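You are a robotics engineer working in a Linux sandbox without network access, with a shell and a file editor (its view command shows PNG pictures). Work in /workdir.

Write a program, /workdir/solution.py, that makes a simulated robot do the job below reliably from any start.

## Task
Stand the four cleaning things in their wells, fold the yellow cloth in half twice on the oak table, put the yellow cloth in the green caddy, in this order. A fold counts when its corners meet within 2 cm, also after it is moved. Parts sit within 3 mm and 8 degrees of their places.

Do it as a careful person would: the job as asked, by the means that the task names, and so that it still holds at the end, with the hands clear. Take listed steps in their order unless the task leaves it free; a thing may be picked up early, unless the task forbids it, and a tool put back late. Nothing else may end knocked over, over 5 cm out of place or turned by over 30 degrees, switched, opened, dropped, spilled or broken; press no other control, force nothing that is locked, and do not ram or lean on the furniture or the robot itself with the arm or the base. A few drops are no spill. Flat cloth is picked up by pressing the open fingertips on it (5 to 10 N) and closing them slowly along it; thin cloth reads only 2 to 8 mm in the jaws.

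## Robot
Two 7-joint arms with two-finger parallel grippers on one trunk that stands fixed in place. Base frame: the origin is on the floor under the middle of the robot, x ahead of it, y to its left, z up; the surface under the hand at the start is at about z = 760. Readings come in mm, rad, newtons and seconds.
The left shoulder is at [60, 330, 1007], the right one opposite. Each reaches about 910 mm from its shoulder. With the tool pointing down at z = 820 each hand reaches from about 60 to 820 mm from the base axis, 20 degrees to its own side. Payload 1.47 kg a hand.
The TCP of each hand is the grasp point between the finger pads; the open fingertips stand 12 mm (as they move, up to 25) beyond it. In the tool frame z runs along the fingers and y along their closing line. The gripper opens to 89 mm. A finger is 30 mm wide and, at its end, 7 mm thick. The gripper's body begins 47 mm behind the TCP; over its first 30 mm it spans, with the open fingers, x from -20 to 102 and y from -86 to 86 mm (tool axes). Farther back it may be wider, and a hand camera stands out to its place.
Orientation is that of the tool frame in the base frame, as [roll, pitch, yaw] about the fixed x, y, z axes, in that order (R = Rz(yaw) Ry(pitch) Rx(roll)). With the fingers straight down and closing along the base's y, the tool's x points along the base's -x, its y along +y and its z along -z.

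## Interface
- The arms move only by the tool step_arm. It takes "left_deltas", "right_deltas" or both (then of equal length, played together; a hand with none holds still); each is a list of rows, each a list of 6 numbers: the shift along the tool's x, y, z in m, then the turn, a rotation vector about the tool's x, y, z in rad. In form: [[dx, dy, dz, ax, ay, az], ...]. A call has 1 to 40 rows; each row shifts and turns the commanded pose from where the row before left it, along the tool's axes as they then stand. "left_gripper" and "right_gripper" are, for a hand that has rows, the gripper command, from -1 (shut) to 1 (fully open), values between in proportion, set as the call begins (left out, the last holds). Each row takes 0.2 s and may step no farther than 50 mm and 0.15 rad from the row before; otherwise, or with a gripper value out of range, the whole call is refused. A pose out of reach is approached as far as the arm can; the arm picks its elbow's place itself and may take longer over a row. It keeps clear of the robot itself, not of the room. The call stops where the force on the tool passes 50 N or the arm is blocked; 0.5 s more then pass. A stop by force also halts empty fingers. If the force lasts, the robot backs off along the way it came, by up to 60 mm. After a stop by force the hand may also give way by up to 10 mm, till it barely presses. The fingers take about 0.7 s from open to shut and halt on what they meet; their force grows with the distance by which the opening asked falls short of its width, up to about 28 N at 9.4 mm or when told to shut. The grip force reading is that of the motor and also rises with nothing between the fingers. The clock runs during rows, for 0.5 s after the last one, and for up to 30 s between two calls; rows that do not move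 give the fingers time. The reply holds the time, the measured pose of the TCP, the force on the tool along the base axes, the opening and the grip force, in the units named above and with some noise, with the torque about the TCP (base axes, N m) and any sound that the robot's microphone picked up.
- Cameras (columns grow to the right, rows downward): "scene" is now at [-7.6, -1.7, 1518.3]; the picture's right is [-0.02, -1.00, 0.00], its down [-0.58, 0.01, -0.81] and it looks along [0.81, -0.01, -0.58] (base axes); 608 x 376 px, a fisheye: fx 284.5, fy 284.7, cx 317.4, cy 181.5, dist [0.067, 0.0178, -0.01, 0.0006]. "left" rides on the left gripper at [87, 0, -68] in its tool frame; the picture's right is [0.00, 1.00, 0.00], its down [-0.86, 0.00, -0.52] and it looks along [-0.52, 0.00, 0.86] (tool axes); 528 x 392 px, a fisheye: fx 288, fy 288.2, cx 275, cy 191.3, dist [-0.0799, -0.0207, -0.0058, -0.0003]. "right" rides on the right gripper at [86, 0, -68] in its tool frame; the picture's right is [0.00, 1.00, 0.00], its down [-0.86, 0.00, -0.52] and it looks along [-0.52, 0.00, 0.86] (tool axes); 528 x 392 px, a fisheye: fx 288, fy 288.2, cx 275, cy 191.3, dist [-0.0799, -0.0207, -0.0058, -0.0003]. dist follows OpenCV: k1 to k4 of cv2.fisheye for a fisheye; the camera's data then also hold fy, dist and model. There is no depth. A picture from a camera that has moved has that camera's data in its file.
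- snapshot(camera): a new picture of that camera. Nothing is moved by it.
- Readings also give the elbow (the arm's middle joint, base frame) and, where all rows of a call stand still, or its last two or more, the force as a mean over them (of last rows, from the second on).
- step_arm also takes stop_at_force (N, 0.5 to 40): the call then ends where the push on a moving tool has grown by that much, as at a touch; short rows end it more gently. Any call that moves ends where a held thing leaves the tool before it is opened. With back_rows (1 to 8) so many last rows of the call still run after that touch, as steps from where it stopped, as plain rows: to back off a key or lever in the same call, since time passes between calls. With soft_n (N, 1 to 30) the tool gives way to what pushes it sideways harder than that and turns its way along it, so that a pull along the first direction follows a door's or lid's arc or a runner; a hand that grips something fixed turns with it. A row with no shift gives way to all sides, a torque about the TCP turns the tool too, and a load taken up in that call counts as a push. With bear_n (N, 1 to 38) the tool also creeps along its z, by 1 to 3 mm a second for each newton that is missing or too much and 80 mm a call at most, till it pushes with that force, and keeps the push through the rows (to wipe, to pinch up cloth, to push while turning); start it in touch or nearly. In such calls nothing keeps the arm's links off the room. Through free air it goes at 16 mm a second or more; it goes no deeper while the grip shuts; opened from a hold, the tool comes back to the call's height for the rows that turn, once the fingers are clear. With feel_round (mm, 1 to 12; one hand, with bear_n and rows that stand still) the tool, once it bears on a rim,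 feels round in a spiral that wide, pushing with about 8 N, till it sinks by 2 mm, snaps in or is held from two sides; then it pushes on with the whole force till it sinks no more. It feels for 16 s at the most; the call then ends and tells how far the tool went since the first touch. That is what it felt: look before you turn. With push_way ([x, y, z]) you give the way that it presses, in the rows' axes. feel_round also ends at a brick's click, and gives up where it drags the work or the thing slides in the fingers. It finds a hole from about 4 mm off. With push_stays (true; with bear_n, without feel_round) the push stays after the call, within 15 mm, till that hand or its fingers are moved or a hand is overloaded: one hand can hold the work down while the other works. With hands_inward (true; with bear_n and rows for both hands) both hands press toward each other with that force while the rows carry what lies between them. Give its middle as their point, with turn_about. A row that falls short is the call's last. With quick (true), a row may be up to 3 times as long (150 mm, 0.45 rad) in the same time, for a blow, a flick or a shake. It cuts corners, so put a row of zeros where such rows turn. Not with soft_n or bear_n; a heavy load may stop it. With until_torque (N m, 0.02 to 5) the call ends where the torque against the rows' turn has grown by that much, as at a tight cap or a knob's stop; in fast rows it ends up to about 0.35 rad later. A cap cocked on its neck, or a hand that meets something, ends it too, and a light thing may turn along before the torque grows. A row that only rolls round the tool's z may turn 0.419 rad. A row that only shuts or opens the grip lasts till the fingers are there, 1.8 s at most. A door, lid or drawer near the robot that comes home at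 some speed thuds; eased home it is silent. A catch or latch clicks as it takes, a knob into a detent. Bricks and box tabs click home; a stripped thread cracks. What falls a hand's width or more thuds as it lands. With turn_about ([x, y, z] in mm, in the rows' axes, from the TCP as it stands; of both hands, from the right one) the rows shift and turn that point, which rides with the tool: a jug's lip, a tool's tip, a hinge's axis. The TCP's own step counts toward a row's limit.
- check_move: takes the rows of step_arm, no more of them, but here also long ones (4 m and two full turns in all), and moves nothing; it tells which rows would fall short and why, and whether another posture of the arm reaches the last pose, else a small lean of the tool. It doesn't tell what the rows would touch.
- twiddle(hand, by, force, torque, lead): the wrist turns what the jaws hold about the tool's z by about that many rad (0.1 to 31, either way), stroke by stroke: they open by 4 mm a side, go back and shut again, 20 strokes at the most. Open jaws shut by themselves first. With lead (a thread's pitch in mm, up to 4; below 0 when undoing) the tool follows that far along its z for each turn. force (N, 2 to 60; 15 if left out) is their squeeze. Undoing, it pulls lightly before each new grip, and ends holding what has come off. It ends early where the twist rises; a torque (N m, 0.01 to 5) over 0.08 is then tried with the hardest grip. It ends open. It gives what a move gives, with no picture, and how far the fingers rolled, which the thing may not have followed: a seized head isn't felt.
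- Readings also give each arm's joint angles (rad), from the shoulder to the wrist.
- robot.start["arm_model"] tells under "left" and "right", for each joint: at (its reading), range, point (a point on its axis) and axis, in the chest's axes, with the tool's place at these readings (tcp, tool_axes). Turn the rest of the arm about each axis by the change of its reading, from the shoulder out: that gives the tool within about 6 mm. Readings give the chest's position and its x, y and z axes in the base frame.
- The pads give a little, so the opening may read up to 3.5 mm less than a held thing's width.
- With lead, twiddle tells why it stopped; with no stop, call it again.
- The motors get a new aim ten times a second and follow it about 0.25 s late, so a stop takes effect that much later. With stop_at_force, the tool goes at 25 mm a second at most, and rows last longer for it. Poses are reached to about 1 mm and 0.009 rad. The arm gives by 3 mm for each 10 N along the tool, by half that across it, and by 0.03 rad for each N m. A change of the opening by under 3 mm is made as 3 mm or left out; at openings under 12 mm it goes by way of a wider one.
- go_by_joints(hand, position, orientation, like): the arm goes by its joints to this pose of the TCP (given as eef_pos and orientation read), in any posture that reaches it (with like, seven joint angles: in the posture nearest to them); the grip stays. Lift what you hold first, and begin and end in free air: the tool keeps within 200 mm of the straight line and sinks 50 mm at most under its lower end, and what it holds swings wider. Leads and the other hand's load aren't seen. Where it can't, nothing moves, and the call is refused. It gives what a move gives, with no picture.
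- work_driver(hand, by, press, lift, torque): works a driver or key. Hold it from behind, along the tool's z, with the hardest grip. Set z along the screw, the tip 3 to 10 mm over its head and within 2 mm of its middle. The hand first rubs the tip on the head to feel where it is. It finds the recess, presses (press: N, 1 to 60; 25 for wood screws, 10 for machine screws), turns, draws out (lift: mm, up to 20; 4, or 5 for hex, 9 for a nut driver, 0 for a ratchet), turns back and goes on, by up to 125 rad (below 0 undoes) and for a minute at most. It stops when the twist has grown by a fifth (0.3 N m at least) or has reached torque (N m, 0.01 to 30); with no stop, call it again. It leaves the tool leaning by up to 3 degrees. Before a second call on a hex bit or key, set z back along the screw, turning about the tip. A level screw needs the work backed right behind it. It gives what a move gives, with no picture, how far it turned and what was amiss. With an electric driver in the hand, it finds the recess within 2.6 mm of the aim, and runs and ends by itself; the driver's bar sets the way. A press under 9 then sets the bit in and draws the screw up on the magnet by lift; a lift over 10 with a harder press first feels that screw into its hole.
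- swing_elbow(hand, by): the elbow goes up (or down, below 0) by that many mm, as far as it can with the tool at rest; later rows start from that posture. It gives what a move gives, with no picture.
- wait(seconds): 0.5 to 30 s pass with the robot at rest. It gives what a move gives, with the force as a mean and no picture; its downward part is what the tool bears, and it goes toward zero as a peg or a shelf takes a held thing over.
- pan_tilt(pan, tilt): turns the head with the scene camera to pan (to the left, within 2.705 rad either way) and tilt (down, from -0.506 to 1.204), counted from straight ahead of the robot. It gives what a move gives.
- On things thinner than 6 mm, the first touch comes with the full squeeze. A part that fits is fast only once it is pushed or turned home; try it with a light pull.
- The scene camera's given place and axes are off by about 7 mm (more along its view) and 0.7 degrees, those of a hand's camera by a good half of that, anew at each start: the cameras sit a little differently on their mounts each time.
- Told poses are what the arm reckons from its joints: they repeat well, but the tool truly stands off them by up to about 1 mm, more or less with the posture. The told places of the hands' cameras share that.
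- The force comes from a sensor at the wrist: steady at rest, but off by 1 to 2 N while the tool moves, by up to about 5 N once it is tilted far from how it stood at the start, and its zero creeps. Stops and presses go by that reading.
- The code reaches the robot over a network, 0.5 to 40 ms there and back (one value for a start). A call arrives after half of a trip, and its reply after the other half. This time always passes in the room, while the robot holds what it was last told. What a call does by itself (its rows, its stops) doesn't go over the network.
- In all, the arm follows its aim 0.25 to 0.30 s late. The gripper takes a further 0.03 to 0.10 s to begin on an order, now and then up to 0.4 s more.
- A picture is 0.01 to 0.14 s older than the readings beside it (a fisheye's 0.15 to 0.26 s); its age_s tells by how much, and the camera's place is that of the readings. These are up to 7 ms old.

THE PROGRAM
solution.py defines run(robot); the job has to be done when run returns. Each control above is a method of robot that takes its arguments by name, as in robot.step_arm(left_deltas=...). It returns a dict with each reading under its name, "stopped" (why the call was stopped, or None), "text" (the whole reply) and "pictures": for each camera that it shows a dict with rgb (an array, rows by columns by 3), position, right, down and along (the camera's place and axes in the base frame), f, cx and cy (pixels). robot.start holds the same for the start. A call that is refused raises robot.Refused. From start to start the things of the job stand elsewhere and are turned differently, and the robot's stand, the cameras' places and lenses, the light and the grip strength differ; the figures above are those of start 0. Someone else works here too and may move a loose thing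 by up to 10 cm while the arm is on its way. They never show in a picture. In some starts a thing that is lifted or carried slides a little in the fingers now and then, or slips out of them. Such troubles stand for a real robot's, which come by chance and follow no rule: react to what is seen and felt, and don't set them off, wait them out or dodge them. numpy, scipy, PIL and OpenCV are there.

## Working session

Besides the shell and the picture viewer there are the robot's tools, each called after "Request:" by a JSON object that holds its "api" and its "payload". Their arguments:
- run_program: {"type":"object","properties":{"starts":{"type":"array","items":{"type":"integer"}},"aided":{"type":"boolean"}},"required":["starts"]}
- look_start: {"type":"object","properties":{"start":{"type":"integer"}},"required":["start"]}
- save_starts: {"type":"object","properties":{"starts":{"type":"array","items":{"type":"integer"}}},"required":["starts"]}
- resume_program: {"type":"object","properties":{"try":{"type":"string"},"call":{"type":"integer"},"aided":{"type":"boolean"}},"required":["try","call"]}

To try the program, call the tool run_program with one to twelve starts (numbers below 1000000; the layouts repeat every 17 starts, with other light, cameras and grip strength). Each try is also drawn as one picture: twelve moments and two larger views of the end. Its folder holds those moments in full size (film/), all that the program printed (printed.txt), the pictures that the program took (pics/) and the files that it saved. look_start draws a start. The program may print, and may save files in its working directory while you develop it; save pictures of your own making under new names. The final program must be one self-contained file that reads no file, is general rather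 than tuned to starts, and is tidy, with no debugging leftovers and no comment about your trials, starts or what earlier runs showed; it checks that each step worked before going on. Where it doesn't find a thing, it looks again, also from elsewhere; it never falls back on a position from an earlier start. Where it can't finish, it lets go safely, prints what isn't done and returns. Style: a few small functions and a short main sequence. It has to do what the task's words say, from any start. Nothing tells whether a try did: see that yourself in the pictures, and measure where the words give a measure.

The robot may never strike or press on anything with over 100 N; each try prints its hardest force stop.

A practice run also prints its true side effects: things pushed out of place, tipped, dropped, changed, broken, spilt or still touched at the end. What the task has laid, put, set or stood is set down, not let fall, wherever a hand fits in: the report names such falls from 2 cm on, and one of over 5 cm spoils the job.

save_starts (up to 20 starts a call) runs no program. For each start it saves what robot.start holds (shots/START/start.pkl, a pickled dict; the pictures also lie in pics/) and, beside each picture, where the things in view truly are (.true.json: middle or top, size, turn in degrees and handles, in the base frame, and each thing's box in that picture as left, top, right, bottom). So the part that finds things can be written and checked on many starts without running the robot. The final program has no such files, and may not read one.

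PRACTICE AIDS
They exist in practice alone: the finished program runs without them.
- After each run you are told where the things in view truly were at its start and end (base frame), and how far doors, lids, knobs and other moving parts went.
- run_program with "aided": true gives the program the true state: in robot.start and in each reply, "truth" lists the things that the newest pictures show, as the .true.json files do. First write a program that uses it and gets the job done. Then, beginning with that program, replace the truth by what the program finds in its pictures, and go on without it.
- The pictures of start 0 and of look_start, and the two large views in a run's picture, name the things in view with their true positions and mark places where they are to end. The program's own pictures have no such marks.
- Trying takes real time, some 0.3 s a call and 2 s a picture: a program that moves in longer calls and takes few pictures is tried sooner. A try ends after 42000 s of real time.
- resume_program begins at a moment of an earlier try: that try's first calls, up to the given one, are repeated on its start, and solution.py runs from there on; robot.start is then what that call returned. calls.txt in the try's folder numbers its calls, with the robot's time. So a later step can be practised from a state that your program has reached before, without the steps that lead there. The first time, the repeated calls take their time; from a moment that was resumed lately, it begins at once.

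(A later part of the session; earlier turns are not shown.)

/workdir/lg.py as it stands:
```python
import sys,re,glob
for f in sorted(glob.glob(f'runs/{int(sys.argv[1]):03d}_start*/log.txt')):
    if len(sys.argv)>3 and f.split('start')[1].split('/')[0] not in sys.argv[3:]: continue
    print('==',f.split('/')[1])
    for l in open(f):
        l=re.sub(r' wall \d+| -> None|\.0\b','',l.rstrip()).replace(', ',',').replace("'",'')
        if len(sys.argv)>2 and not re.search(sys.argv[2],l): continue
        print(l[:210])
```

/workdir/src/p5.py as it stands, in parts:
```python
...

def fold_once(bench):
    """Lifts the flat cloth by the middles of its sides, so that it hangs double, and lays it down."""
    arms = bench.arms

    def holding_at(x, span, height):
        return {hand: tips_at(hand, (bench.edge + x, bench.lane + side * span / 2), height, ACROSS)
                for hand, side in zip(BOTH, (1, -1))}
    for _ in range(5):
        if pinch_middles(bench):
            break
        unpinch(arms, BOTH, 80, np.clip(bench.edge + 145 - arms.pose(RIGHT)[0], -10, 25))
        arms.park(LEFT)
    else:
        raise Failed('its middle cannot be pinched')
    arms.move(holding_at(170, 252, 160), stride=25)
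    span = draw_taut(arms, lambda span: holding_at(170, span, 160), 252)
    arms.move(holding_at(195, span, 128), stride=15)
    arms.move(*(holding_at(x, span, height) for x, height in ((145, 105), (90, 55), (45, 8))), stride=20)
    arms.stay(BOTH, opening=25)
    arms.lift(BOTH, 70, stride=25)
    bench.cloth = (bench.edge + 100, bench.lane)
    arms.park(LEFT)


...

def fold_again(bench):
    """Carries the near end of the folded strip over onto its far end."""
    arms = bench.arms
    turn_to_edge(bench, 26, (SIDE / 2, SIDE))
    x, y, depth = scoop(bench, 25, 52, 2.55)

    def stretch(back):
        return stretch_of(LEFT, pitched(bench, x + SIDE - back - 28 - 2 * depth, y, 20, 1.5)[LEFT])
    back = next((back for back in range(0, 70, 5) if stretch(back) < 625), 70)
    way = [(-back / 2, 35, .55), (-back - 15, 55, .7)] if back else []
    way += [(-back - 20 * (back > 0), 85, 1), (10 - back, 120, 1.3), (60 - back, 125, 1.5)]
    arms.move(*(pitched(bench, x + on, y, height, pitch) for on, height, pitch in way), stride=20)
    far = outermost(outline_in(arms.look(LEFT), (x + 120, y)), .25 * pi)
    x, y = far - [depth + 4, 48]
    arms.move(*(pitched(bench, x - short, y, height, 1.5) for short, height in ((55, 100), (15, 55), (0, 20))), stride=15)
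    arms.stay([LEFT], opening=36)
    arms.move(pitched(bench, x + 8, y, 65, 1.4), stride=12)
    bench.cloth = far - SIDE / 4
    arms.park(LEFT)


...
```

Request:
{"api": "run_program", "payload": {"starts": [41,45,46,48,43,39,50,42,38,36], "aided": true}}

```text
start 41: the program ran to its end; ended at 253 s after 170 calls; force stops 0; side effects: none; picture: runs/034_start41/film.png
truly, at the start (base frame, mm): green caddy middle [597.0, 51.0, 773.0], turned -94.0 degrees; screen spray middle [697.0, 237.0, 818.0], turned 176.0 degrees; alcohol bottle middle [568.0, 318.0, 805.0], turned 33.0 degrees; swab tube middle [778.0, 268.0, 804.0], turned -141.0 degrees; lens brush middle [610.0, 215.0, 805.0], turned -107.0 degrees; yellow cloth middle [598.0, -306.0, 774.0], its own corners [[617.0, -236.0, 761.0], [557.0, -301.0, 761.0], [596.0, -440.0, 761.0], [692.0, -270.0, 761.0]], 25% lying open; green caddy top [595.0, 22.0, 764.0], turned -94.0 degrees
truly, at the end (base frame, mm): green caddy middle [599.0, 50.0, 773.0], turned -94.0 degrees; screen spray middle [672.0, 138.0, 822.0], turned 176.0 degrees; alcohol bottle middle [617.0, 143.0, 809.0], turned 33.0 degrees; swab tube middle [569.0, 146.0, 808.0], turned -138.0 degrees; lens brush middle [528.0, 150.0, 809.0], turned -6.0 degrees; yellow cloth middle [456.0, -352.0, 769.0], its own corners [[493.0, -333.0, 761.0], [505.0, -408.0, 765.0], [509.0, -394.0, 768.0], [535.0, -349.0, 772.0]], 22% lying open; green caddy top [597.0, 21.0, 764.0], turned -94.0 degrees; fan tester switch middle [755.0, -42.0, 788.0], turned to -9.0 degrees (shut -9.0, open 9.0); parts dish middle [765.0, -590.0, 770.0], turned -90.0 degrees; fan tester middle [790.0, -50.0, 776.0], turned -90.0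 degrees; base cover middle [891.0, -369.0, 800.0], turned -94.0 degrees; mains connector middle [765.0, 73.0, 767.0], turned 0.0 degrees; power brick middle [891.0, -375.0, 780.0], turned -94.0 degrees
truly, parts that move: load switch turns from -9 (shut) to 9 (open) degrees: -9 at the start, -9 to -9 on the way, -9 at the end; fan tester switch turns from -9 (shut) to 9 (open) degrees: -9 at the start, -9 to -9 on the way, -9 at the end; current dial turns from 0 (shut) to 240 (open) degrees: -0 at the start, -0 to -0 on the way, -0 at the end; power block switch turns from -9 (shut) to 9 (open) degrees: -9 at the start, -9 to -9 on the way, -9 at the end; blower rotor turns from 0 (shut) to 360 (open) degrees: 0 at the start, 0 to 0 on the way, 0 at the end
Not done: spreading the cloth, the first fold, the second fold, putting the cloth in the caddy (the cloth has slipped from a hand).

start 45: the program ran to its end; ended at 390 s after 234 calls; force stops 0; side effects: none; picture: runs/034_start45/film.png
truly, at the start (base frame, mm): green caddy middle [575.0, 162.0, 773.0], turned 114.0 degrees; screen spray middle [506.0, 408.0, 818.0], turned -118.0 degrees; alcohol bottle middle [600.0, 359.0, 805.0], turned -151.0 degrees; swab tube middle [781.0, 446.0, 804.0], turned 82.0 degrees; lens brush middle [683.0, 392.0, 805.0], turned -90.0 degrees; yellow cloth middle [594.0, -161.0, 776.0], its own corners [[600.0, -95.0, 771.0], [562.0, -157.0, 761.0], [595.0, -280.0, 761.0], [678.0, -93.0, 761.0]], 25% lying open; green caddy top [563.0, 189.0, 764.0], turned 114.0 degrees
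truly, at the end (base frame, mm): green caddy middle [578.0, 164.0, 773.0], turned 114.0 degrees; screen spray middle [556.0, 51.0, 822.0], turned -157.0 degrees; alcohol bottle middle [605.0, 73.0, 809.0], turned -111.0 degrees; swab tube middle [650.0, 92.0, 808.0], turned 93.0 degrees; lens brush middle [688.0, 110.0, 809.0], turned -73.0 degrees; yellow cloth middle [572.0, 189.0, 772.0], its own corners [[648.0, 157.0, 774.0], [659.0, 157.0, 765.0], [663.0, 153.0, 766.0], [658.0, 166.0, 769.0]], 25% lying open; green caddy top [567.0, 190.0, 764.0], turned 114.0 degrees; cover screw middle [615.0, -688.0, 799.0], turned -94.0 degrees; cover screw middle [655.0, -691.0, 799.0], turned -94.0 degrees; brick cover middle [630.0, -765.0, 797.0], turned -94.0 degrees; cross screwdriver middle [505.0, -780.0, 775.0], turned -88.0 degrees; grey power brick middle [630.0, -765.0, 777.0], turned -94.0 degrees; parts dish middle [765.0, -540.0, 770.0], turned -90.0 degrees; mains connector middle [765.0, 124.0, 767.0], turned 0.0 degrees; cover screw middle [605.0, -839.0, 799.0], turned -94.0 degrees; fan tester switch middle [755.0, 8.0, 788.0], turned to -9.0 degrees (shut -9.0, open 9.0)
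truly, parts that move: load switch turns from -9 (shut) to 9 (open) degrees: -9 at the start, -9 to -9 on the way, -9 at the end; fan tester switch turns from -9 (shut) to 9 (open) degrees: -9 at the start, -9 to -9 on the way, -9 at the end; current dial turns from 0 (shut) to 240 (open) degrees: -0 at the start, -0 to -0 on the way, -0 at the end; power block switch turns from -9 (shut) to 9 (open) degrees: -9 at the start, -9 to -9 on the way, -9 at the end
Done.

start 46: the program ran to its end; ended at 391 s after 250 calls; force stops 0; side effects: none; picture: runs/034_start46/film.png
truly, at the start (base frame, mm): green caddy middle [568.0, -21.0, 773.0], turned -81.0 degrees; screen spray middle [751.0, 321.0, 818.0], turned 107.0 degrees; alcohol bottle middle [545.0, 352.0, 805.0], turned 34.0 degrees; swab tube middle [536.0, 206.0, 804.0], turned 127.0 degrees; lens brush middle [669.0, 215.0, 805.0], turned -100.0 degrees; yellow cloth middle [608.0, -329.0, 776.0], its own corners [[602.0, -260.0, 770.0], [571.0, -327.0, 761.0], [609.0, -451.0, 764.0], [700.0, -263.0, 761.0]], 27% lying open; green caddy top [573.0, -50.0, 764.0], turned -81.0 degrees; fan tester switch middle [755.0, -42.0, 788.0], turned to -9.0 degrees (shut -9.0, open 9.0)
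truly, at the end (base frame, mm): green caddy middle [570.0, -22.0, 773.0], turned -81.0 degrees; screen spray middle [620.0, 81.0, 822.0], turned 120.0 degrees; alcohol bottle middle [566.0, 73.0, 809.0], turned 39.0 degrees; swab tube middle [518.0, 66.0, 808.0], turned 150.0 degrees; lens brush middle [478.0, 59.0, 809.0], turned -105.0 degrees; yellow cloth middle [574.0, -338.0, 764.0], its own corners [[439.0, -200.0, 761.0], [472.0, -489.0, 762.0], [662.0, -473.0, 761.0], [689.0, -186.0, 761.0]], 81% lying open; green caddy top [574.0, -50.0, 764.0], turned -81.0 degrees; parts dish middle [765.0, -590.0, 770.0], turned -90.0 degrees; base cover middle [891.0, -368.0, 800.0], turned -94.0 degrees; power brick middle [891.0, -374.0, 780.0], turned -94.0 degrees; mains connector middle [765.0, 74.0, 767.0], turned 0.0 degrees; fan tester switch middle [755.0, -42.0, 788.0], turned to -9.0 degrees (shut -9.0, open 9.0); grey power brick middle [630.0, -815.0, 777.0], turned -94.0 degrees; cross screwdriver middle [505.0, -830.0, 775.0], turned -88.0 degrees; fan tester middle [790.0, -50.0, 776.0], turned -90.0 degrees; blower rotor middle [977.0, -398.0, 772.0], turned to 0.0 degrees (shut 0.0, open 360.0)
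truly, parts that move: fan tester switch turns from -9 (shut) to 9 (open) degrees: -9 at the start, -9 to -9 on the way, -9 at the end; load switch turns from -9 (shut) to 9 (open) degrees: -9 at the start, -9 to -9 on the way, -9 at the end; current dial turns from 0 (shut) to 240 (open) degrees: -0 at the start, -0 to -0 on the way, -0 at the end; power block switch turns from -9 (shut) to 9 (open) degrees: -9 at the start, -9 to -9 on the way, -9 at the end; blower rotor turns from 0 (shut) to 360 (open) degrees: 0 at the start, 0 to 0 on the way, 0 at the end
Not done: the first fold, the second fold, putting the cloth in the caddy (its middle cannot be pinched).

start 48: the program ran to its end; ended at 492 s after 304 calls; force stops 0; side effects: none; picture: runs/034_start48/film.png
truly, at the start (base frame, mm): green caddy middle [554.0, 6.0, 773.0], turned 180.0 degrees; screen spray middle [444.0, 238.0, 818.0], turned 29.0 degrees; alcohol bottle middle [561.0, 195.0, 805.0], turned -46.0 degrees; swab tube middle [701.0, 206.0, 804.0], turned 26.0 degrees; lens brush middle [645.0, 172.0, 805.0], turned -75.0 degrees; yellow cloth middle [550.0, -303.0, 774.0], its own corners [[583.0, -238.0, 767.0], [514.0, -280.0, 761.0], [488.0, -410.0, 761.0], [656.0, -278.0, 761.0]], 28% lying open; green caddy top [525.0, 6.0, 764.0], turned 180.0 degrees; fan tester switch middle [705.0, -142.0, 788.0], turned to -9.0 degrees (shut -9.0, open 9.0); fan tester middle [740.0, -150.0, 776.0], turned -90.0 degrees; mains connector middle [715.0, -27.0, 767.0], turned 0.0 degrees; fan tester battery middle [782.0, -150.0, 771.0], turned -90.0 degrees; current dial middle [827.0, -77.0, 825.0], turned to -0.0 degrees (shut 0.0, open 240.0)
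truly, at the end (base frame, mm): green caddy middle [555.0, 4.0, 773.0], turned 180.0 degrees; screen spray middle [648.0, -62.0, 822.0], turned -43.0 degrees; alcohol bottle middle [648.0, -8.0, 809.0], turned -130.0 degrees; swab tube middle [649.0, 40.0, 808.0], turned -53.0 degrees; lens brush middle [649.0, 82.0, 809.0], turned -91.0 degrees; yellow cloth middle [472.0, -236.0, 766.0], its own corners [[412.0, -163.0, 768.0], [409.0, -178.0, 761.0], [399.0, -169.0, 761.0], [399.0, -164.0, 762.0]], 25% lying open; oak table top [920.0, -520.0, 760.0], turned -90.0 degrees; green caddy top [526.0, 5.0, 764.0], turned 180.0 degrees; fan tester switch middle [705.0, -142.0, 788.0], turned to -9.0 degrees (shut -9.0, open 9.0); fan tester middle [740.0, -150.0, 776.0], turned -90.0 degrees; mains connector middle [715.0, -27.0, 767.0], turned 0.0 degrees; fan tester battery middle [782.0, -150.0, 771.0], turned -90.0 degrees; current dial middle [827.0, -77.0, 825.0], turned to -0.0 degrees (shut 0.0, open 240.0); load switch middle [829.0, -19.0, 818.0], turned to -9.0 degrees (shut -9.0, open 9.0)
truly, parts that move: fan tester switch turns from -9 (shut) to 9 (open) degrees: -9 at the start, -9 to -9 on the way, -9 at the end; current dial turns from 0 (shut) to 240 (open) degrees: -0 at the start, -0 to -0 on the way, -0 at the end; load switch turns from -9 (shut) to 9 (open) degrees: -9 at the start, -9 to -9 on the way, -9 at the end; power block switch turns from -9 (shut) to 9 (open) degrees: -9 at the start, -9 to -9 on the way, -9 at the end; blower rotor turns from 0 (shut) to 360 (open) degrees: 0 at the start, 0 to 0 on the way, 0 at the end
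Not done: putting the cloth in the caddy (its layers cannot be gripped).

start 43: the program ran to its end; ended at 439 s after 275 calls; force stops 0; side effects: none; picture: runs/034_start43/film.png
truly, at the start (base frame, mm): green caddy middle [589.0, 88.0, 773.0], turned -104.0 degrees; screen spray middle [508.0, 404.0, 818.0], turned 110.0 degrees; alcohol bottle middle [564.0, 286.0, 805.0], turned -66.0 degrees; swab tube middle [493.0, 274.0, 804.0], turned 23.0 degrees; lens brush middle [748.0, 409.0, 805.0], turned -86.0 degrees; yellow cloth middle [632.0, -227.0, 776.0], its own corners [[601.0, -157.0, 761.0], [595.0, -242.0, 761.0], [652.0, -354.0, 775.0], [689.0, -143.0, 761.0]], 26% lying open; green caddy top [582.0, 60.0, 764.0], turned -104.0 degrees
truly, at the end (base frame, mm): green caddy middle [572.0, 95.0, 773.0], turned -110.0 degrees; screen spray middle [668.0, 160.0, 822.0], turned 80.0 degrees; alcohol bottle middle [616.0, 179.0, 809.0], turned -32.0 degrees; swab tube middle [570.0, 195.0, 808.0], turned 27.0 degrees; lens brush middle [531.0, 209.0, 809.0], turned -157.0 degrees; yellow cloth middle [562.0, 82.0, 775.0], its own corners [[520.0, 152.0, 770.0], [521.0, 155.0, 765.0], [519.0, 163.0, 766.0], [522.0, 155.0, 768.0]], 20% lying open; oak table top [970.0, -370.0, 760.0], turned -90.0 degrees; green caddy top [562.0, 67.0, 764.0], turned -110.0 degrees; cover screw middle [615.0, -688.0, 799.0], turned -94.0 degrees; cover screw middle [655.0, -691.0, 799.0], turned -94.0 degrees; brick cover middle [630.0, -765.0, 797.0], turned -94.0 degrees; cross screwdriver middle [505.0, -780.0, 775.0], turned -88.0 degrees; mains connector middle [765.0, 123.0, 767.0], turned 0.0 degrees; grey power brick middle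 [630.0, -765.0, 777.0], turned -94.0 degrees; fan tester switch middle [755.0, 8.0, 788.0], turned to -9.0 degrees (shut -9.0, open 9.0); parts dish middle [765.0, -540.0, 770.0], turned -90.0 degrees
truly, parts that move: fan tester switch turns from -9 (shut) to 9 (open) degrees: -9 at the start, -9 to -9 on the way, -9 at the end; current dial turns from 0 (shut) to 240 (open) degrees: -0 at the start, -0 to -0 on the way, -0 at the end; load switch turns from -9 (shut) to 9 (open) degrees: -9 at the start, -9 to -9 on the way, -9 at the end; quiet fan rotor turns from 0 (shut) to 360 (open) degrees: 0 at the start, 0 to 0 on the way, 0 at the end; blower rotor turns from 0 (shut) to 360 (open) degrees: 0 at the start, 0 to 0 on the way, 0 at the end
Done.

start 39: the program ran to its end; ended at 387 s after 231 calls; force stops 0; side effects: none; picture: runs/034_start39/film.png
truly, at the start (base frame, mm): green caddy middle [532.0, 247.0, 773.0], turned -172.0 degrees; screen spray middle [577.0, 442.0, 818.0], turned 170.0 degrees; alcohol bottle middle [723.0, 473.0, 805.0], turned -3.0 degrees; swab tube middle [482.0, 467.0, 804.0], turned 84.0 degrees; lens brush middle [716.0, 394.0, 805.0], turned -84.0 degrees; yellow cloth middle [547.0, -99.0, 777.0], its own corners [[581.0, -36.0, 768.0], [516.0, -81.0, 761.0], [515.0, -222.0, 761.0], [649.0, -79.0, 762.0]], 25% lying open; green caddy top [503.0, 243.0, 764.0], turned -172.0 degrees
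truly, at the end (base frame, mm): green caddy middle [533.0, 247.0, 773.0], turned -172.0 degrees; screen spray middle [636.0, 194.0, 822.0], turned 77.0 degrees; alcohol bottle middle [627.0, 250.0, 809.0], turned -93.0 degrees; swab tube middle [621.0, 297.0, 808.0], turned -117.0 degrees; lens brush middle [615.0, 338.0, 809.0], turned -37.0 degrees; yellow cloth middle [509.0, 244.0, 774.0], its own corners [[563.0, 316.0, 773.0], [567.0, 316.0, 765.0], [571.0, 317.0, 766.0], [565.0, 316.0, 771.0]], 23% lying open; green caddy top [504.0, 243.0, 764.0], turned -172.0 degrees; cover screw middle [565.0, -638.0, 799.0], turned -94.0 degrees; cover screw middle [605.0, -641.0, 799.0], turned -94.0 degrees; brick cover middle [580.0, -715.0, 797.0], turned -94.0 degrees; grey power brick middle [580.0, -715.0, 777.0], turned -94.0 degrees; cross screwdriver middle [455.0, -730.0, 775.0], turned -88.0 degrees; parts dish middle [715.0, -490.0, 770.0], turned -90.0 degrees; cover screw middle [555.0, -789.0, 799.0], turned -94.0 degrees; cover screw middle [595.0, -792.0, 799.0], turned -94.0 degrees; mains connector middle [715.0, 174.0, 767.0], turned 0.0 degrees
truly, parts that move: fan tester switch turns from -9 (shut) to 9 (open) degrees: -9 at the start, -9 to -9 on the way, -9 at the end; current dial turns from 0 (shut) to 240 (open) degrees: -0 at the start, -0 to -0 on the way, -0 at the end; load switch turns from -9 (shut) to 9 (open) degrees: -9 at the start, -9 to -9 on the way, -9 at the end; power block switch turns from -9 (shut) to 9 (open) degrees: -9 at the start, -9 to -9 on the way, -9 at the end; quiet fan rotor turns from 0 (shut) to 360 (open) degrees: 0 at the start, 0 to 0 on the way, 0 at the end; blower rotor turns from 0 (shut) to 360 (open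) degrees: 0 at the start, 0 to 0 on the way, 0 at the end
Done.

start 50: the program ran to its end; ended at 359 s after 227 calls; force stops 0; side effects: none; picture: runs/034_start50/film.png
truly, at the start (base frame, mm): green caddy middle [585.0, 153.0, 773.0], turned -90.0 degrees; screen spray middle [722.0, 419.0, 818.0], turned 24.0 degrees; alcohol bottle middle [572.0, 388.0, 805.0], turned 172.0 degrees; swab tube middle [737.0, 303.0, 804.0], turned 144.0 degrees; lens brush middle [657.0, 381.0, 805.0], turned -113.0 degrees; yellow cloth middle [564.0, -162.0, 775.0], its own corners [[593.0, -96.0, 765.0], [531.0, -148.0, 761.0], [517.0, -282.0, 761.0], [671.0, -125.0, 761.0]], 29% lying open; green caddy top [585.0, 124.0, 764.0], turned -90.0 degrees; fan tester switch middle [755.0, 8.0, 788.0], turned to -9.0 degrees (shut -9.0, open 9.0)
truly, at the end (base frame, mm): green caddy middle [580.0, 152.0, 773.0], turned -91.0 degrees; screen spray middle [649.0, 245.0, 822.0], turned 15.0 degrees; alcohol bottle middle [593.0, 245.0, 809.0], turned 163.0 degrees; swab tube middle [545.0, 248.0, 808.0], turned 167.0 degrees; lens brush middle [504.0, 248.0, 809.0], turned 7.0 degrees; yellow cloth middle [579.0, 126.0, 773.0], its own corners [[518.0, 189.0, 774.0], [516.0, 188.0, 765.0], [511.0, 191.0, 766.0], [516.0, 192.0, 768.0]], 22% lying open; oak table top [970.0, -370.0, 760.0], turned -90.0 degrees; green caddy top [579.0, 123.0, 764.0], turned -91.0 degrees; cover screw middle [615.0, -688.0, 799.0], turned -94.0 degrees; cover screw middle [655.0, -691.0, 799.0], turned -94.0 degrees; brick cover middle [630.0, -765.0, 797.0], turned -94.0 degrees; cross screwdriver middle [505.0, -780.0, 775.0], turned -88.0 degrees; mains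 connector middle [765.0, 124.0, 767.0], turned 0.0 degrees; grey power brick middle [630.0, -765.0, 777.0], turned -94.0 degrees; parts dish middle [765.0, -540.0, 770.0], turned -90.0 degrees; fan tester switch middle [755.0, 8.0, 788.0], turned to -9.0 degrees (shut -9.0, open 9.0)
truly, parts that move: fan tester switch turns from -9 (shut) to 9 (open) degrees: -9 at the start, -9 to -9 on the way, -9 at the end; current dial turns from 0 (shut) to 240 (open) degrees: -0 at the start, -0 to -0 on the way, -0 at the end; load switch turns from -9 (shut) to 9 (open) degrees: -9 at the start, -9 to -9 on the way, -9 at the end
Done.

start 42: the program ran to its end; ended at 411 s after 251 calls; force stops 0; side effects: none; picture: runs/034_start42/film.png
truly, at the start (base frame, mm): green caddy middle [640.0, 100.0, 773.0], turned -86.0 degrees; screen spray middle [625.0, 379.0, 818.0], turned 126.0 degrees; alcohol bottle middle [735.0, 457.0, 805.0], turned -103.0 degrees; swab tube middle [537.0, 500.0, 804.0], turned 22.0 degrees; lens brush middle [742.0, 324.0, 805.0], turned -67.0 degrees; yellow cloth middle [684.0, -161.0, 776.0], its own corners [[696.0, -92.0, 765.0], [648.0, -161.0, 761.0], [686.0, -289.0, 767.0], [781.0, -112.0, 761.0]], 25% lying open; green caddy top [642.0, 71.0, 764.0], turned -86.0 degrees
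truly, at the end (base frame, mm): green caddy middle [632.0, 99.0, 773.0], turned -88.0 degrees; screen spray middle [695.0, 196.0, 822.0], turned 125.0 degrees; alcohol bottle middle [639.0, 194.0, 809.0], turned -111.0 degrees; swab tube middle [591.0, 190.0, 808.0], turned 4.0 degrees; lens brush middle [550.0, 189.0, 809.0], turned -83.0 degrees; yellow cloth middle [618.0, 71.0, 774.0], its own corners [[562.0, 136.0, 775.0], [557.0, 136.0, 765.0], [554.0, 141.0, 766.0], [562.0, 141.0, 769.0]], 22% lying open; oak table top [1020.0, -320.0, 760.0], turned -90.0 degrees; green caddy top [633.0, 70.0, 764.0], turned -88.0 degrees; cover screw middle [665.0, -638.0, 799.0], turned -94.0 degrees; cover screw middle [705.0, -641.0, 799.0], turned -94.0 degrees; cross screwdriver middle [555.0, -730.0, 775.0], turned -88.0 degrees; brick cover middle [680.0, -715.0, 797.0], turned -94.0 degrees; fan tester switch middle [805.0, 58.0, 788.0], turned to -9.0 degrees (shut -9.0, open 9.0); mains connector middle [815.0, 173.0, 767.0], turned 0.0 degrees; grey power brick middle [680.0, -715.0, 777.0], turned -94.0 degrees; cover screw middle [655.0, -790.0, 799.0], turned -94.0 degrees
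truly, parts that move: fan tester switch turns from -9 (shut) to 9 (open) degrees: -9 at the start, -9 to -9 on the way, -9 at the end; load switch turns from -9 (shut) to 9 (open) degrees: -9 at the start, -9 to -9 on the way, -9 at the end; current dial turns from 0 (shut) to 240 (open) degrees: -0 at the start, -0 to -0 on the way, -0 at the end; quiet fan rotor turns from 0 (shut) to 360 (open) degrees: 0 at the start, 0 to 0 on the way, 0 at the end
Done.

start 38: the program ran to its end; ended at 376 s after 234 calls; force stops 0; side effects: none; picture: runs/034_start38/film.png
truly, at the start (base frame, mm): green caddy middle [454.0, 161.0, 773.0], turned -90.0 degrees; screen spray middle [701.0, 235.0, 818.0], turned 43.0 degrees; alcohol bottle middle [397.0, 371.0, 805.0], turned -63.0 degrees; swab tube middle [456.0, 377.0, 804.0], turned -136.0 degrees; lens brush middle [696.0, 388.0, 805.0], turned -99.0 degrees; yellow cloth middle [473.0, -270.0, 777.0], its own corners [[504.0, -208.0, 761.0], [432.0, -256.0, 761.0], [405.0, -385.0, 761.0], [579.0, -250.0, 761.0]], 27% lying open; green caddy top [454.0, 132.0, 764.0], turned -90.0 degrees; fan tester switch middle [655.0, 8.0, 788.0], turned to -9.0 degrees (shut -9.0, open 9.0); fan tester middle [690.0, 0.0, 776.0], turned -90.0 degrees; fan tester battery middle [732.0, 0.0, 771.0], turned -90.0 degrees; mains connector middle [665.0, 123.0, 767.0], turned 0.0 degrees; current dial middle [777.0, 73.0, 825.0], turned to -0.0 degrees (shut 0.0, open 240.0); load switch middle [779.0, 131.0, 818.0], turned to -9.0 degrees (shut -9.0, open 9.0); cross screwdriver middle [853.0, -211.0, 773.0], turned -29.0 degrees; load tester middle [814.0, 100.0, 789.0], turned -90.0 degrees;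 base cover middle [791.0, -319.0, 800.0], turned -94.0 degrees
truly, at the end (base frame, mm): green caddy middle [452.0, 160.0, 773.0], turned -92.0 degrees; screen spray middle [521.0, 253.0, 822.0], turned 50.0 degrees; alcohol bottle middle [465.0, 253.0, 809.0], turned -99.0 degrees; swab tube middle [418.0, 255.0, 808.0], turned -148.0 degrees; lens brush middle [377.0, 256.0, 809.0], turned -143.0 degrees; yellow cloth middle [453.0, 131.0, 774.0], its own corners [[400.0, 195.0, 771.0], [390.0, 189.0, 765.0], [384.0, 194.0, 766.0], [397.0, 198.0, 768.0]], 22% lying open; oak table top [870.0, -370.0, 760.0], turned -90.0 degrees; green caddy top [451.0, 131.0, 764.0], turned -92.0 degrees; cover screw middle [515.0, -688.0, 799.0], turned -94.0 degrees; cover screw middle [555.0, -691.0, 799.0], turned -94.0 degrees; parts dish middle [665.0, -540.0, 770.0], turned -90.0 degrees; brick cover middle [530.0, -765.0, 797.0], turned -94.0 degrees; grey power brick middle [530.0, -765.0, 777.0], turned -94.0 degrees; mains connector middle [665.0, 123.0, 767.0], turned 0.0 degrees; cross screwdriver middle [405.0, -780.0, 775.0], turned -88.0 degrees; case screw middle [759.0, -393.0, 802.0], turned -62.0 degrees
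truly, parts that move: fan tester switch turns from -9 (shut) to 9 (open) degrees: -9 at the start, -9 to -9 on the way, -9 at the end; current dial turns from 0 (shut) to 240 (open) degrees: -0 at the start, -0 to -0 on the way, -0 at the end; load switch turns from -9 (shut) to 9 (open) degrees: -9 at the start, -9 to -9 on the way, -9 at the end; power block switch turns from -9 (shut) to 9 (open) degrees: -9 at the start, -9 to -9 on the way, -9 at the end; blower rotor turns from 0 (shut) to 360 (open) degrees: 0 at the start, 0 to 0 on the way, 0 at the end
Done.

start 36: the program ran to its end; ended at 369 s after 230 calls; force stops 0; side effects: none; picture: runs/034_start36/film.png
truly, at the start (base frame, mm): green caddy middle [591.0, 18.0, 773.0], turned -105.0 degrees; screen spray middle [544.0, 333.0, 818.0], turned 149.0 degrees; alcohol bottle middle [539.0, 224.0, 805.0], turned -149.0 degrees; swab tube middle [726.0, 286.0, 804.0], turned 84.0 degrees; lens brush middle [788.0, 270.0, 805.0], turned -53.0 degrees; yellow cloth middle [547.0, -363.0, 775.0], its own corners [[544.0, -278.0, 767.0], [511.0, -359.0, 761.0], [529.0, -490.0, 761.0], [638.0, -295.0, 761.0]], 29% lying open; green caddy top [584.0, -10.0, 764.0], turned -105.0 degrees
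truly, at the end (base frame, mm): green caddy middle [583.0, 19.0, 773.0], turned -106.0 degrees; screen spray middle [674.0, 91.0, 822.0], turned 126.0 degrees; alcohol bottle middle [620.0, 106.0, 809.0], turned -108.0 degrees; swab tube middle [575.0, 119.0, 808.0], turned 73.0 degrees; lens brush middle [535.0, 131.0, 809.0], turned -99.0 degrees; yellow cloth middle [574.0, 7.0, 774.0], its own corners [[528.0, 77.0, 770.0], [522.0, 71.0, 765.0], [516.0, 75.0, 766.0], [526.0, 78.0, 768.0]], 21% lying open; oak table top [970.0, -470.0, 760.0], turned -90.0 degrees; green caddy top [575.0, -9.0, 764.0], turned -106.0 degrees; mains connector middle [765.0, 23.0, 767.0], turned 0.0 degrees; cover screw middle [615.0, -788.0, 799.0], turned -94.0 degrees; fan tester switch middle [755.0, -92.0, 788.0], turned to -9.0 degrees (shut -9.0, open 9.0); cover screw middle [655.0, -791.0, 799.0], turned -94.0 degrees; parts dish middle [765.0, -640.0, 770.0], turned -90.0 degrees; fan tester middle [790.0, -100.0, 776.0], turned -90.0 degrees; load switch middle [879.0, 31.0, 818.0], turned to -9.0 degrees (shut -9.0, open 9.0); current dial middle [877.0, -27.0, 825.0], turned to -0.0 degrees (shut 0.0, open 240.0)
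truly, parts that move: fan tester switch turns from -9 (shut) to 9 (open) degrees: -9 at the start, -9 to -9 on the way, -9 at the end; load switch turns from -9 (shut) to 9 (open) degrees: -9 at the start, -9 to -9 on the way, -9 at the end; current dial turns from 0 (shut) to 240 (open) degrees: -0 at the start, -0 to -0 on the way, -0 at the end; power block switch turns from -9 (shut) to 9 (open) degrees: -9 at the start, -9 to -9 on the way, -9 at the end; quiet fan rotor turns from 0 (shut) to 360 (open) degrees: 0 at the start, 0 to 0 on the way, 0 at the end
Done.
```

```bash
cd /workdir
python lg.py 34 'legs|^spread|^fold_once|^fold_again|^FINAL|^pinch_middles|shut [0-9]\.' | sed -E 's/^spread T \[\[([0-9]+),-?[0-9]+,([0-9]+)\],\[([0-9]+),-?[0-9]+,([0-9]+).*/sp \1,\2 \3,\4/; s/^pinch_middles -> (True|False).*/\1/; s/T \[\[.*\]\] gaps/g/; s/ c [0-9]+ t [0-9.]+//; s/ \[T.*//; s/ 0\.[0-9]+$//; s/^ +//; s/fold_once/F1/; s/fold_again/F2/' | awk '/^==/{printf "\n%s: ",substr($2,10);next}{printf "%s | ",$0}'; echo; python lg.py 34 '^pinch ->|taut|!' 41 | sed -E 's/,76[0-9]\]/]/g' | cut -c1-190 | tail -6
```

```text
36: sp 427,761 421,762 | legs [118.9,116.7] | True | F1 g [7,8,291,291] max 296 | shut 2.9 24.1 | F2 g [4,8,12,6] max 12 | shut 4.4 24.1 | FINAL g [3,7,10,11] max 13 | 
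38: sp 317,761 323,762 | legs [117.2,115.9] | True | F1 g [3,8,291,296] max 298 | shut 2.8 28.5 | F2 g [5,8,12,9] max 12 | shut 4.4 28.4 | FINAL g [5,8,13,14] max 17 | 
39: sp 386,761 373,762 | legs [116.7,115.1] | True | F1 g [7,8,291,292] max 299 | shut 2.9 27.8 | F2 g [2,8,10,9] max 10 | shut 4.4 27.8 | FINAL g [3,4,9,8] max 11 | 
41: FINAL g [46,15,76,52] max 76 | 
42: sp 472,761 470,761 | legs [115.3,114.9] | True | F1 g [4,8,292,296] max 298 | shut 2.9 28.1 | F2 g [5,7,8,3] max 8 | shut 4.3 28.1 | FINAL g [8,6,11,9] max 13 | 
43: sp 453,761 430,762 | legs [131.3,115.2] | False | legs [119,116.5] | True | F1 g [7,10,293,296] max 302 | shut 2.9 22.8 | F2 g [3,10,10,7] max 10 | shut 4.4 22.9 | FINAL g [4,8,6,9] max 12 | 
45: sp 421,761 422,762 | legs [101.7,114] | False | legs [118.5,114.3] | True | F1 g [5,7,292,296] max 297 | shut 2.9 28.2 | F2 g [7,7,9,12] max 13 | shut 4.3 28 | FINAL g [14,6,14,14] max 17 | 
46: sp 430,762 424,762 | legs [103,115.3] | False | legs [122.3,116.5] | False | legs [141.6,114.5] | False | legs [150.9,111.8] | False | legs [152.9,125.7] | False | FINAL g [250,191,291,288] max 373 | 
48: sp 373,761 372,762 | legs [112.8,115.3] | True | F1 g [22,13,291,290] max 302 | shut 2.9 27.8 | F2 g [22,12,22,3] max 22 | shut 3.2 28 | shut 4.1 27.6 | shut 2.3 27.8 | FINAL g [14,13,17,5] max 17 | 
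50: sp 423,761 425,762 | legs [117.2,116] | True | F1 g [6,8,291,293] max 298 | shut 2.9 27.7 | F2 g [4,8,9,2] max 9 | shut 4.3 27.8 | FINAL g [7,6,9,5] max 11 | 
   ! call 99 [stop_at_force] stopped in row 11 (left hand): the force on the tool changed by as much as was asked; the commanded pose now l l[672.8,137.8,842.3] F[-0.1,0,0.1] w34.3
pinch -> True T [[539,-113],[479,-180],[534,-320],[616,-145]] gaps [83,150,90,193] max 207 0.26 w 2.7 0 c 131 t 196
pinch -> False T [[541,-116],[479,-179],[526,-312],[604,-150]] gaps [72,141,88,180] max 197 0.25 w 2.7 10.9 c 140 t 208.4
pinch -> True T [[541,-116],[479,-179],[551,-292],[604,-150]] gaps [72,134,88,152] max 176 0.22 w 2.7 4.1 c 153 t 225
   ! call 155 [] stopped in row 10 (left hand): the held thing left the tool; the commanded pose is now the measured one l[493.7,-125.5,1068.9] F[-0.2,0,-0.1] w0 r[492.9,-376.8,1067.7] F[-0.
XX draw_taut Failed(the cloth has slipped from a hand) line [780] l[493.1,-94,1069.1] F[-0.1,0.3,-0.2] w0 r[493.4,-409.7,1068.9] F[0.2,0,-0.5] w4.1 T [[497,-328],[504,-404,826],[498,-388,101
```

```bash
cd /workdir && ls && cat mk.sh && wc -l src/*.py
```

```text
__pycache__
dev
lg.py
mk.sh
mont.py
pics
runs
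shots
solution.py
src
start0
summ.py
tops.py
v
#!/bin/bash
# usage: mk.sh [dev main]
cd /workdir
if [ -z "$1" ]; then cat src/p?.py > solution.py; else cat src/p?.py dev/shim.py dev/$1.py > solution.py; fi
python -c "import ast;ast.parse(open('solution.py').read())" && wc -l solution.py
  290 src/p1.py
  141 src/p2.py
  175 src/p3.py
   64 src/p4.py
  331 src/p5.py
   37 src/p6.py
 1038 total
```

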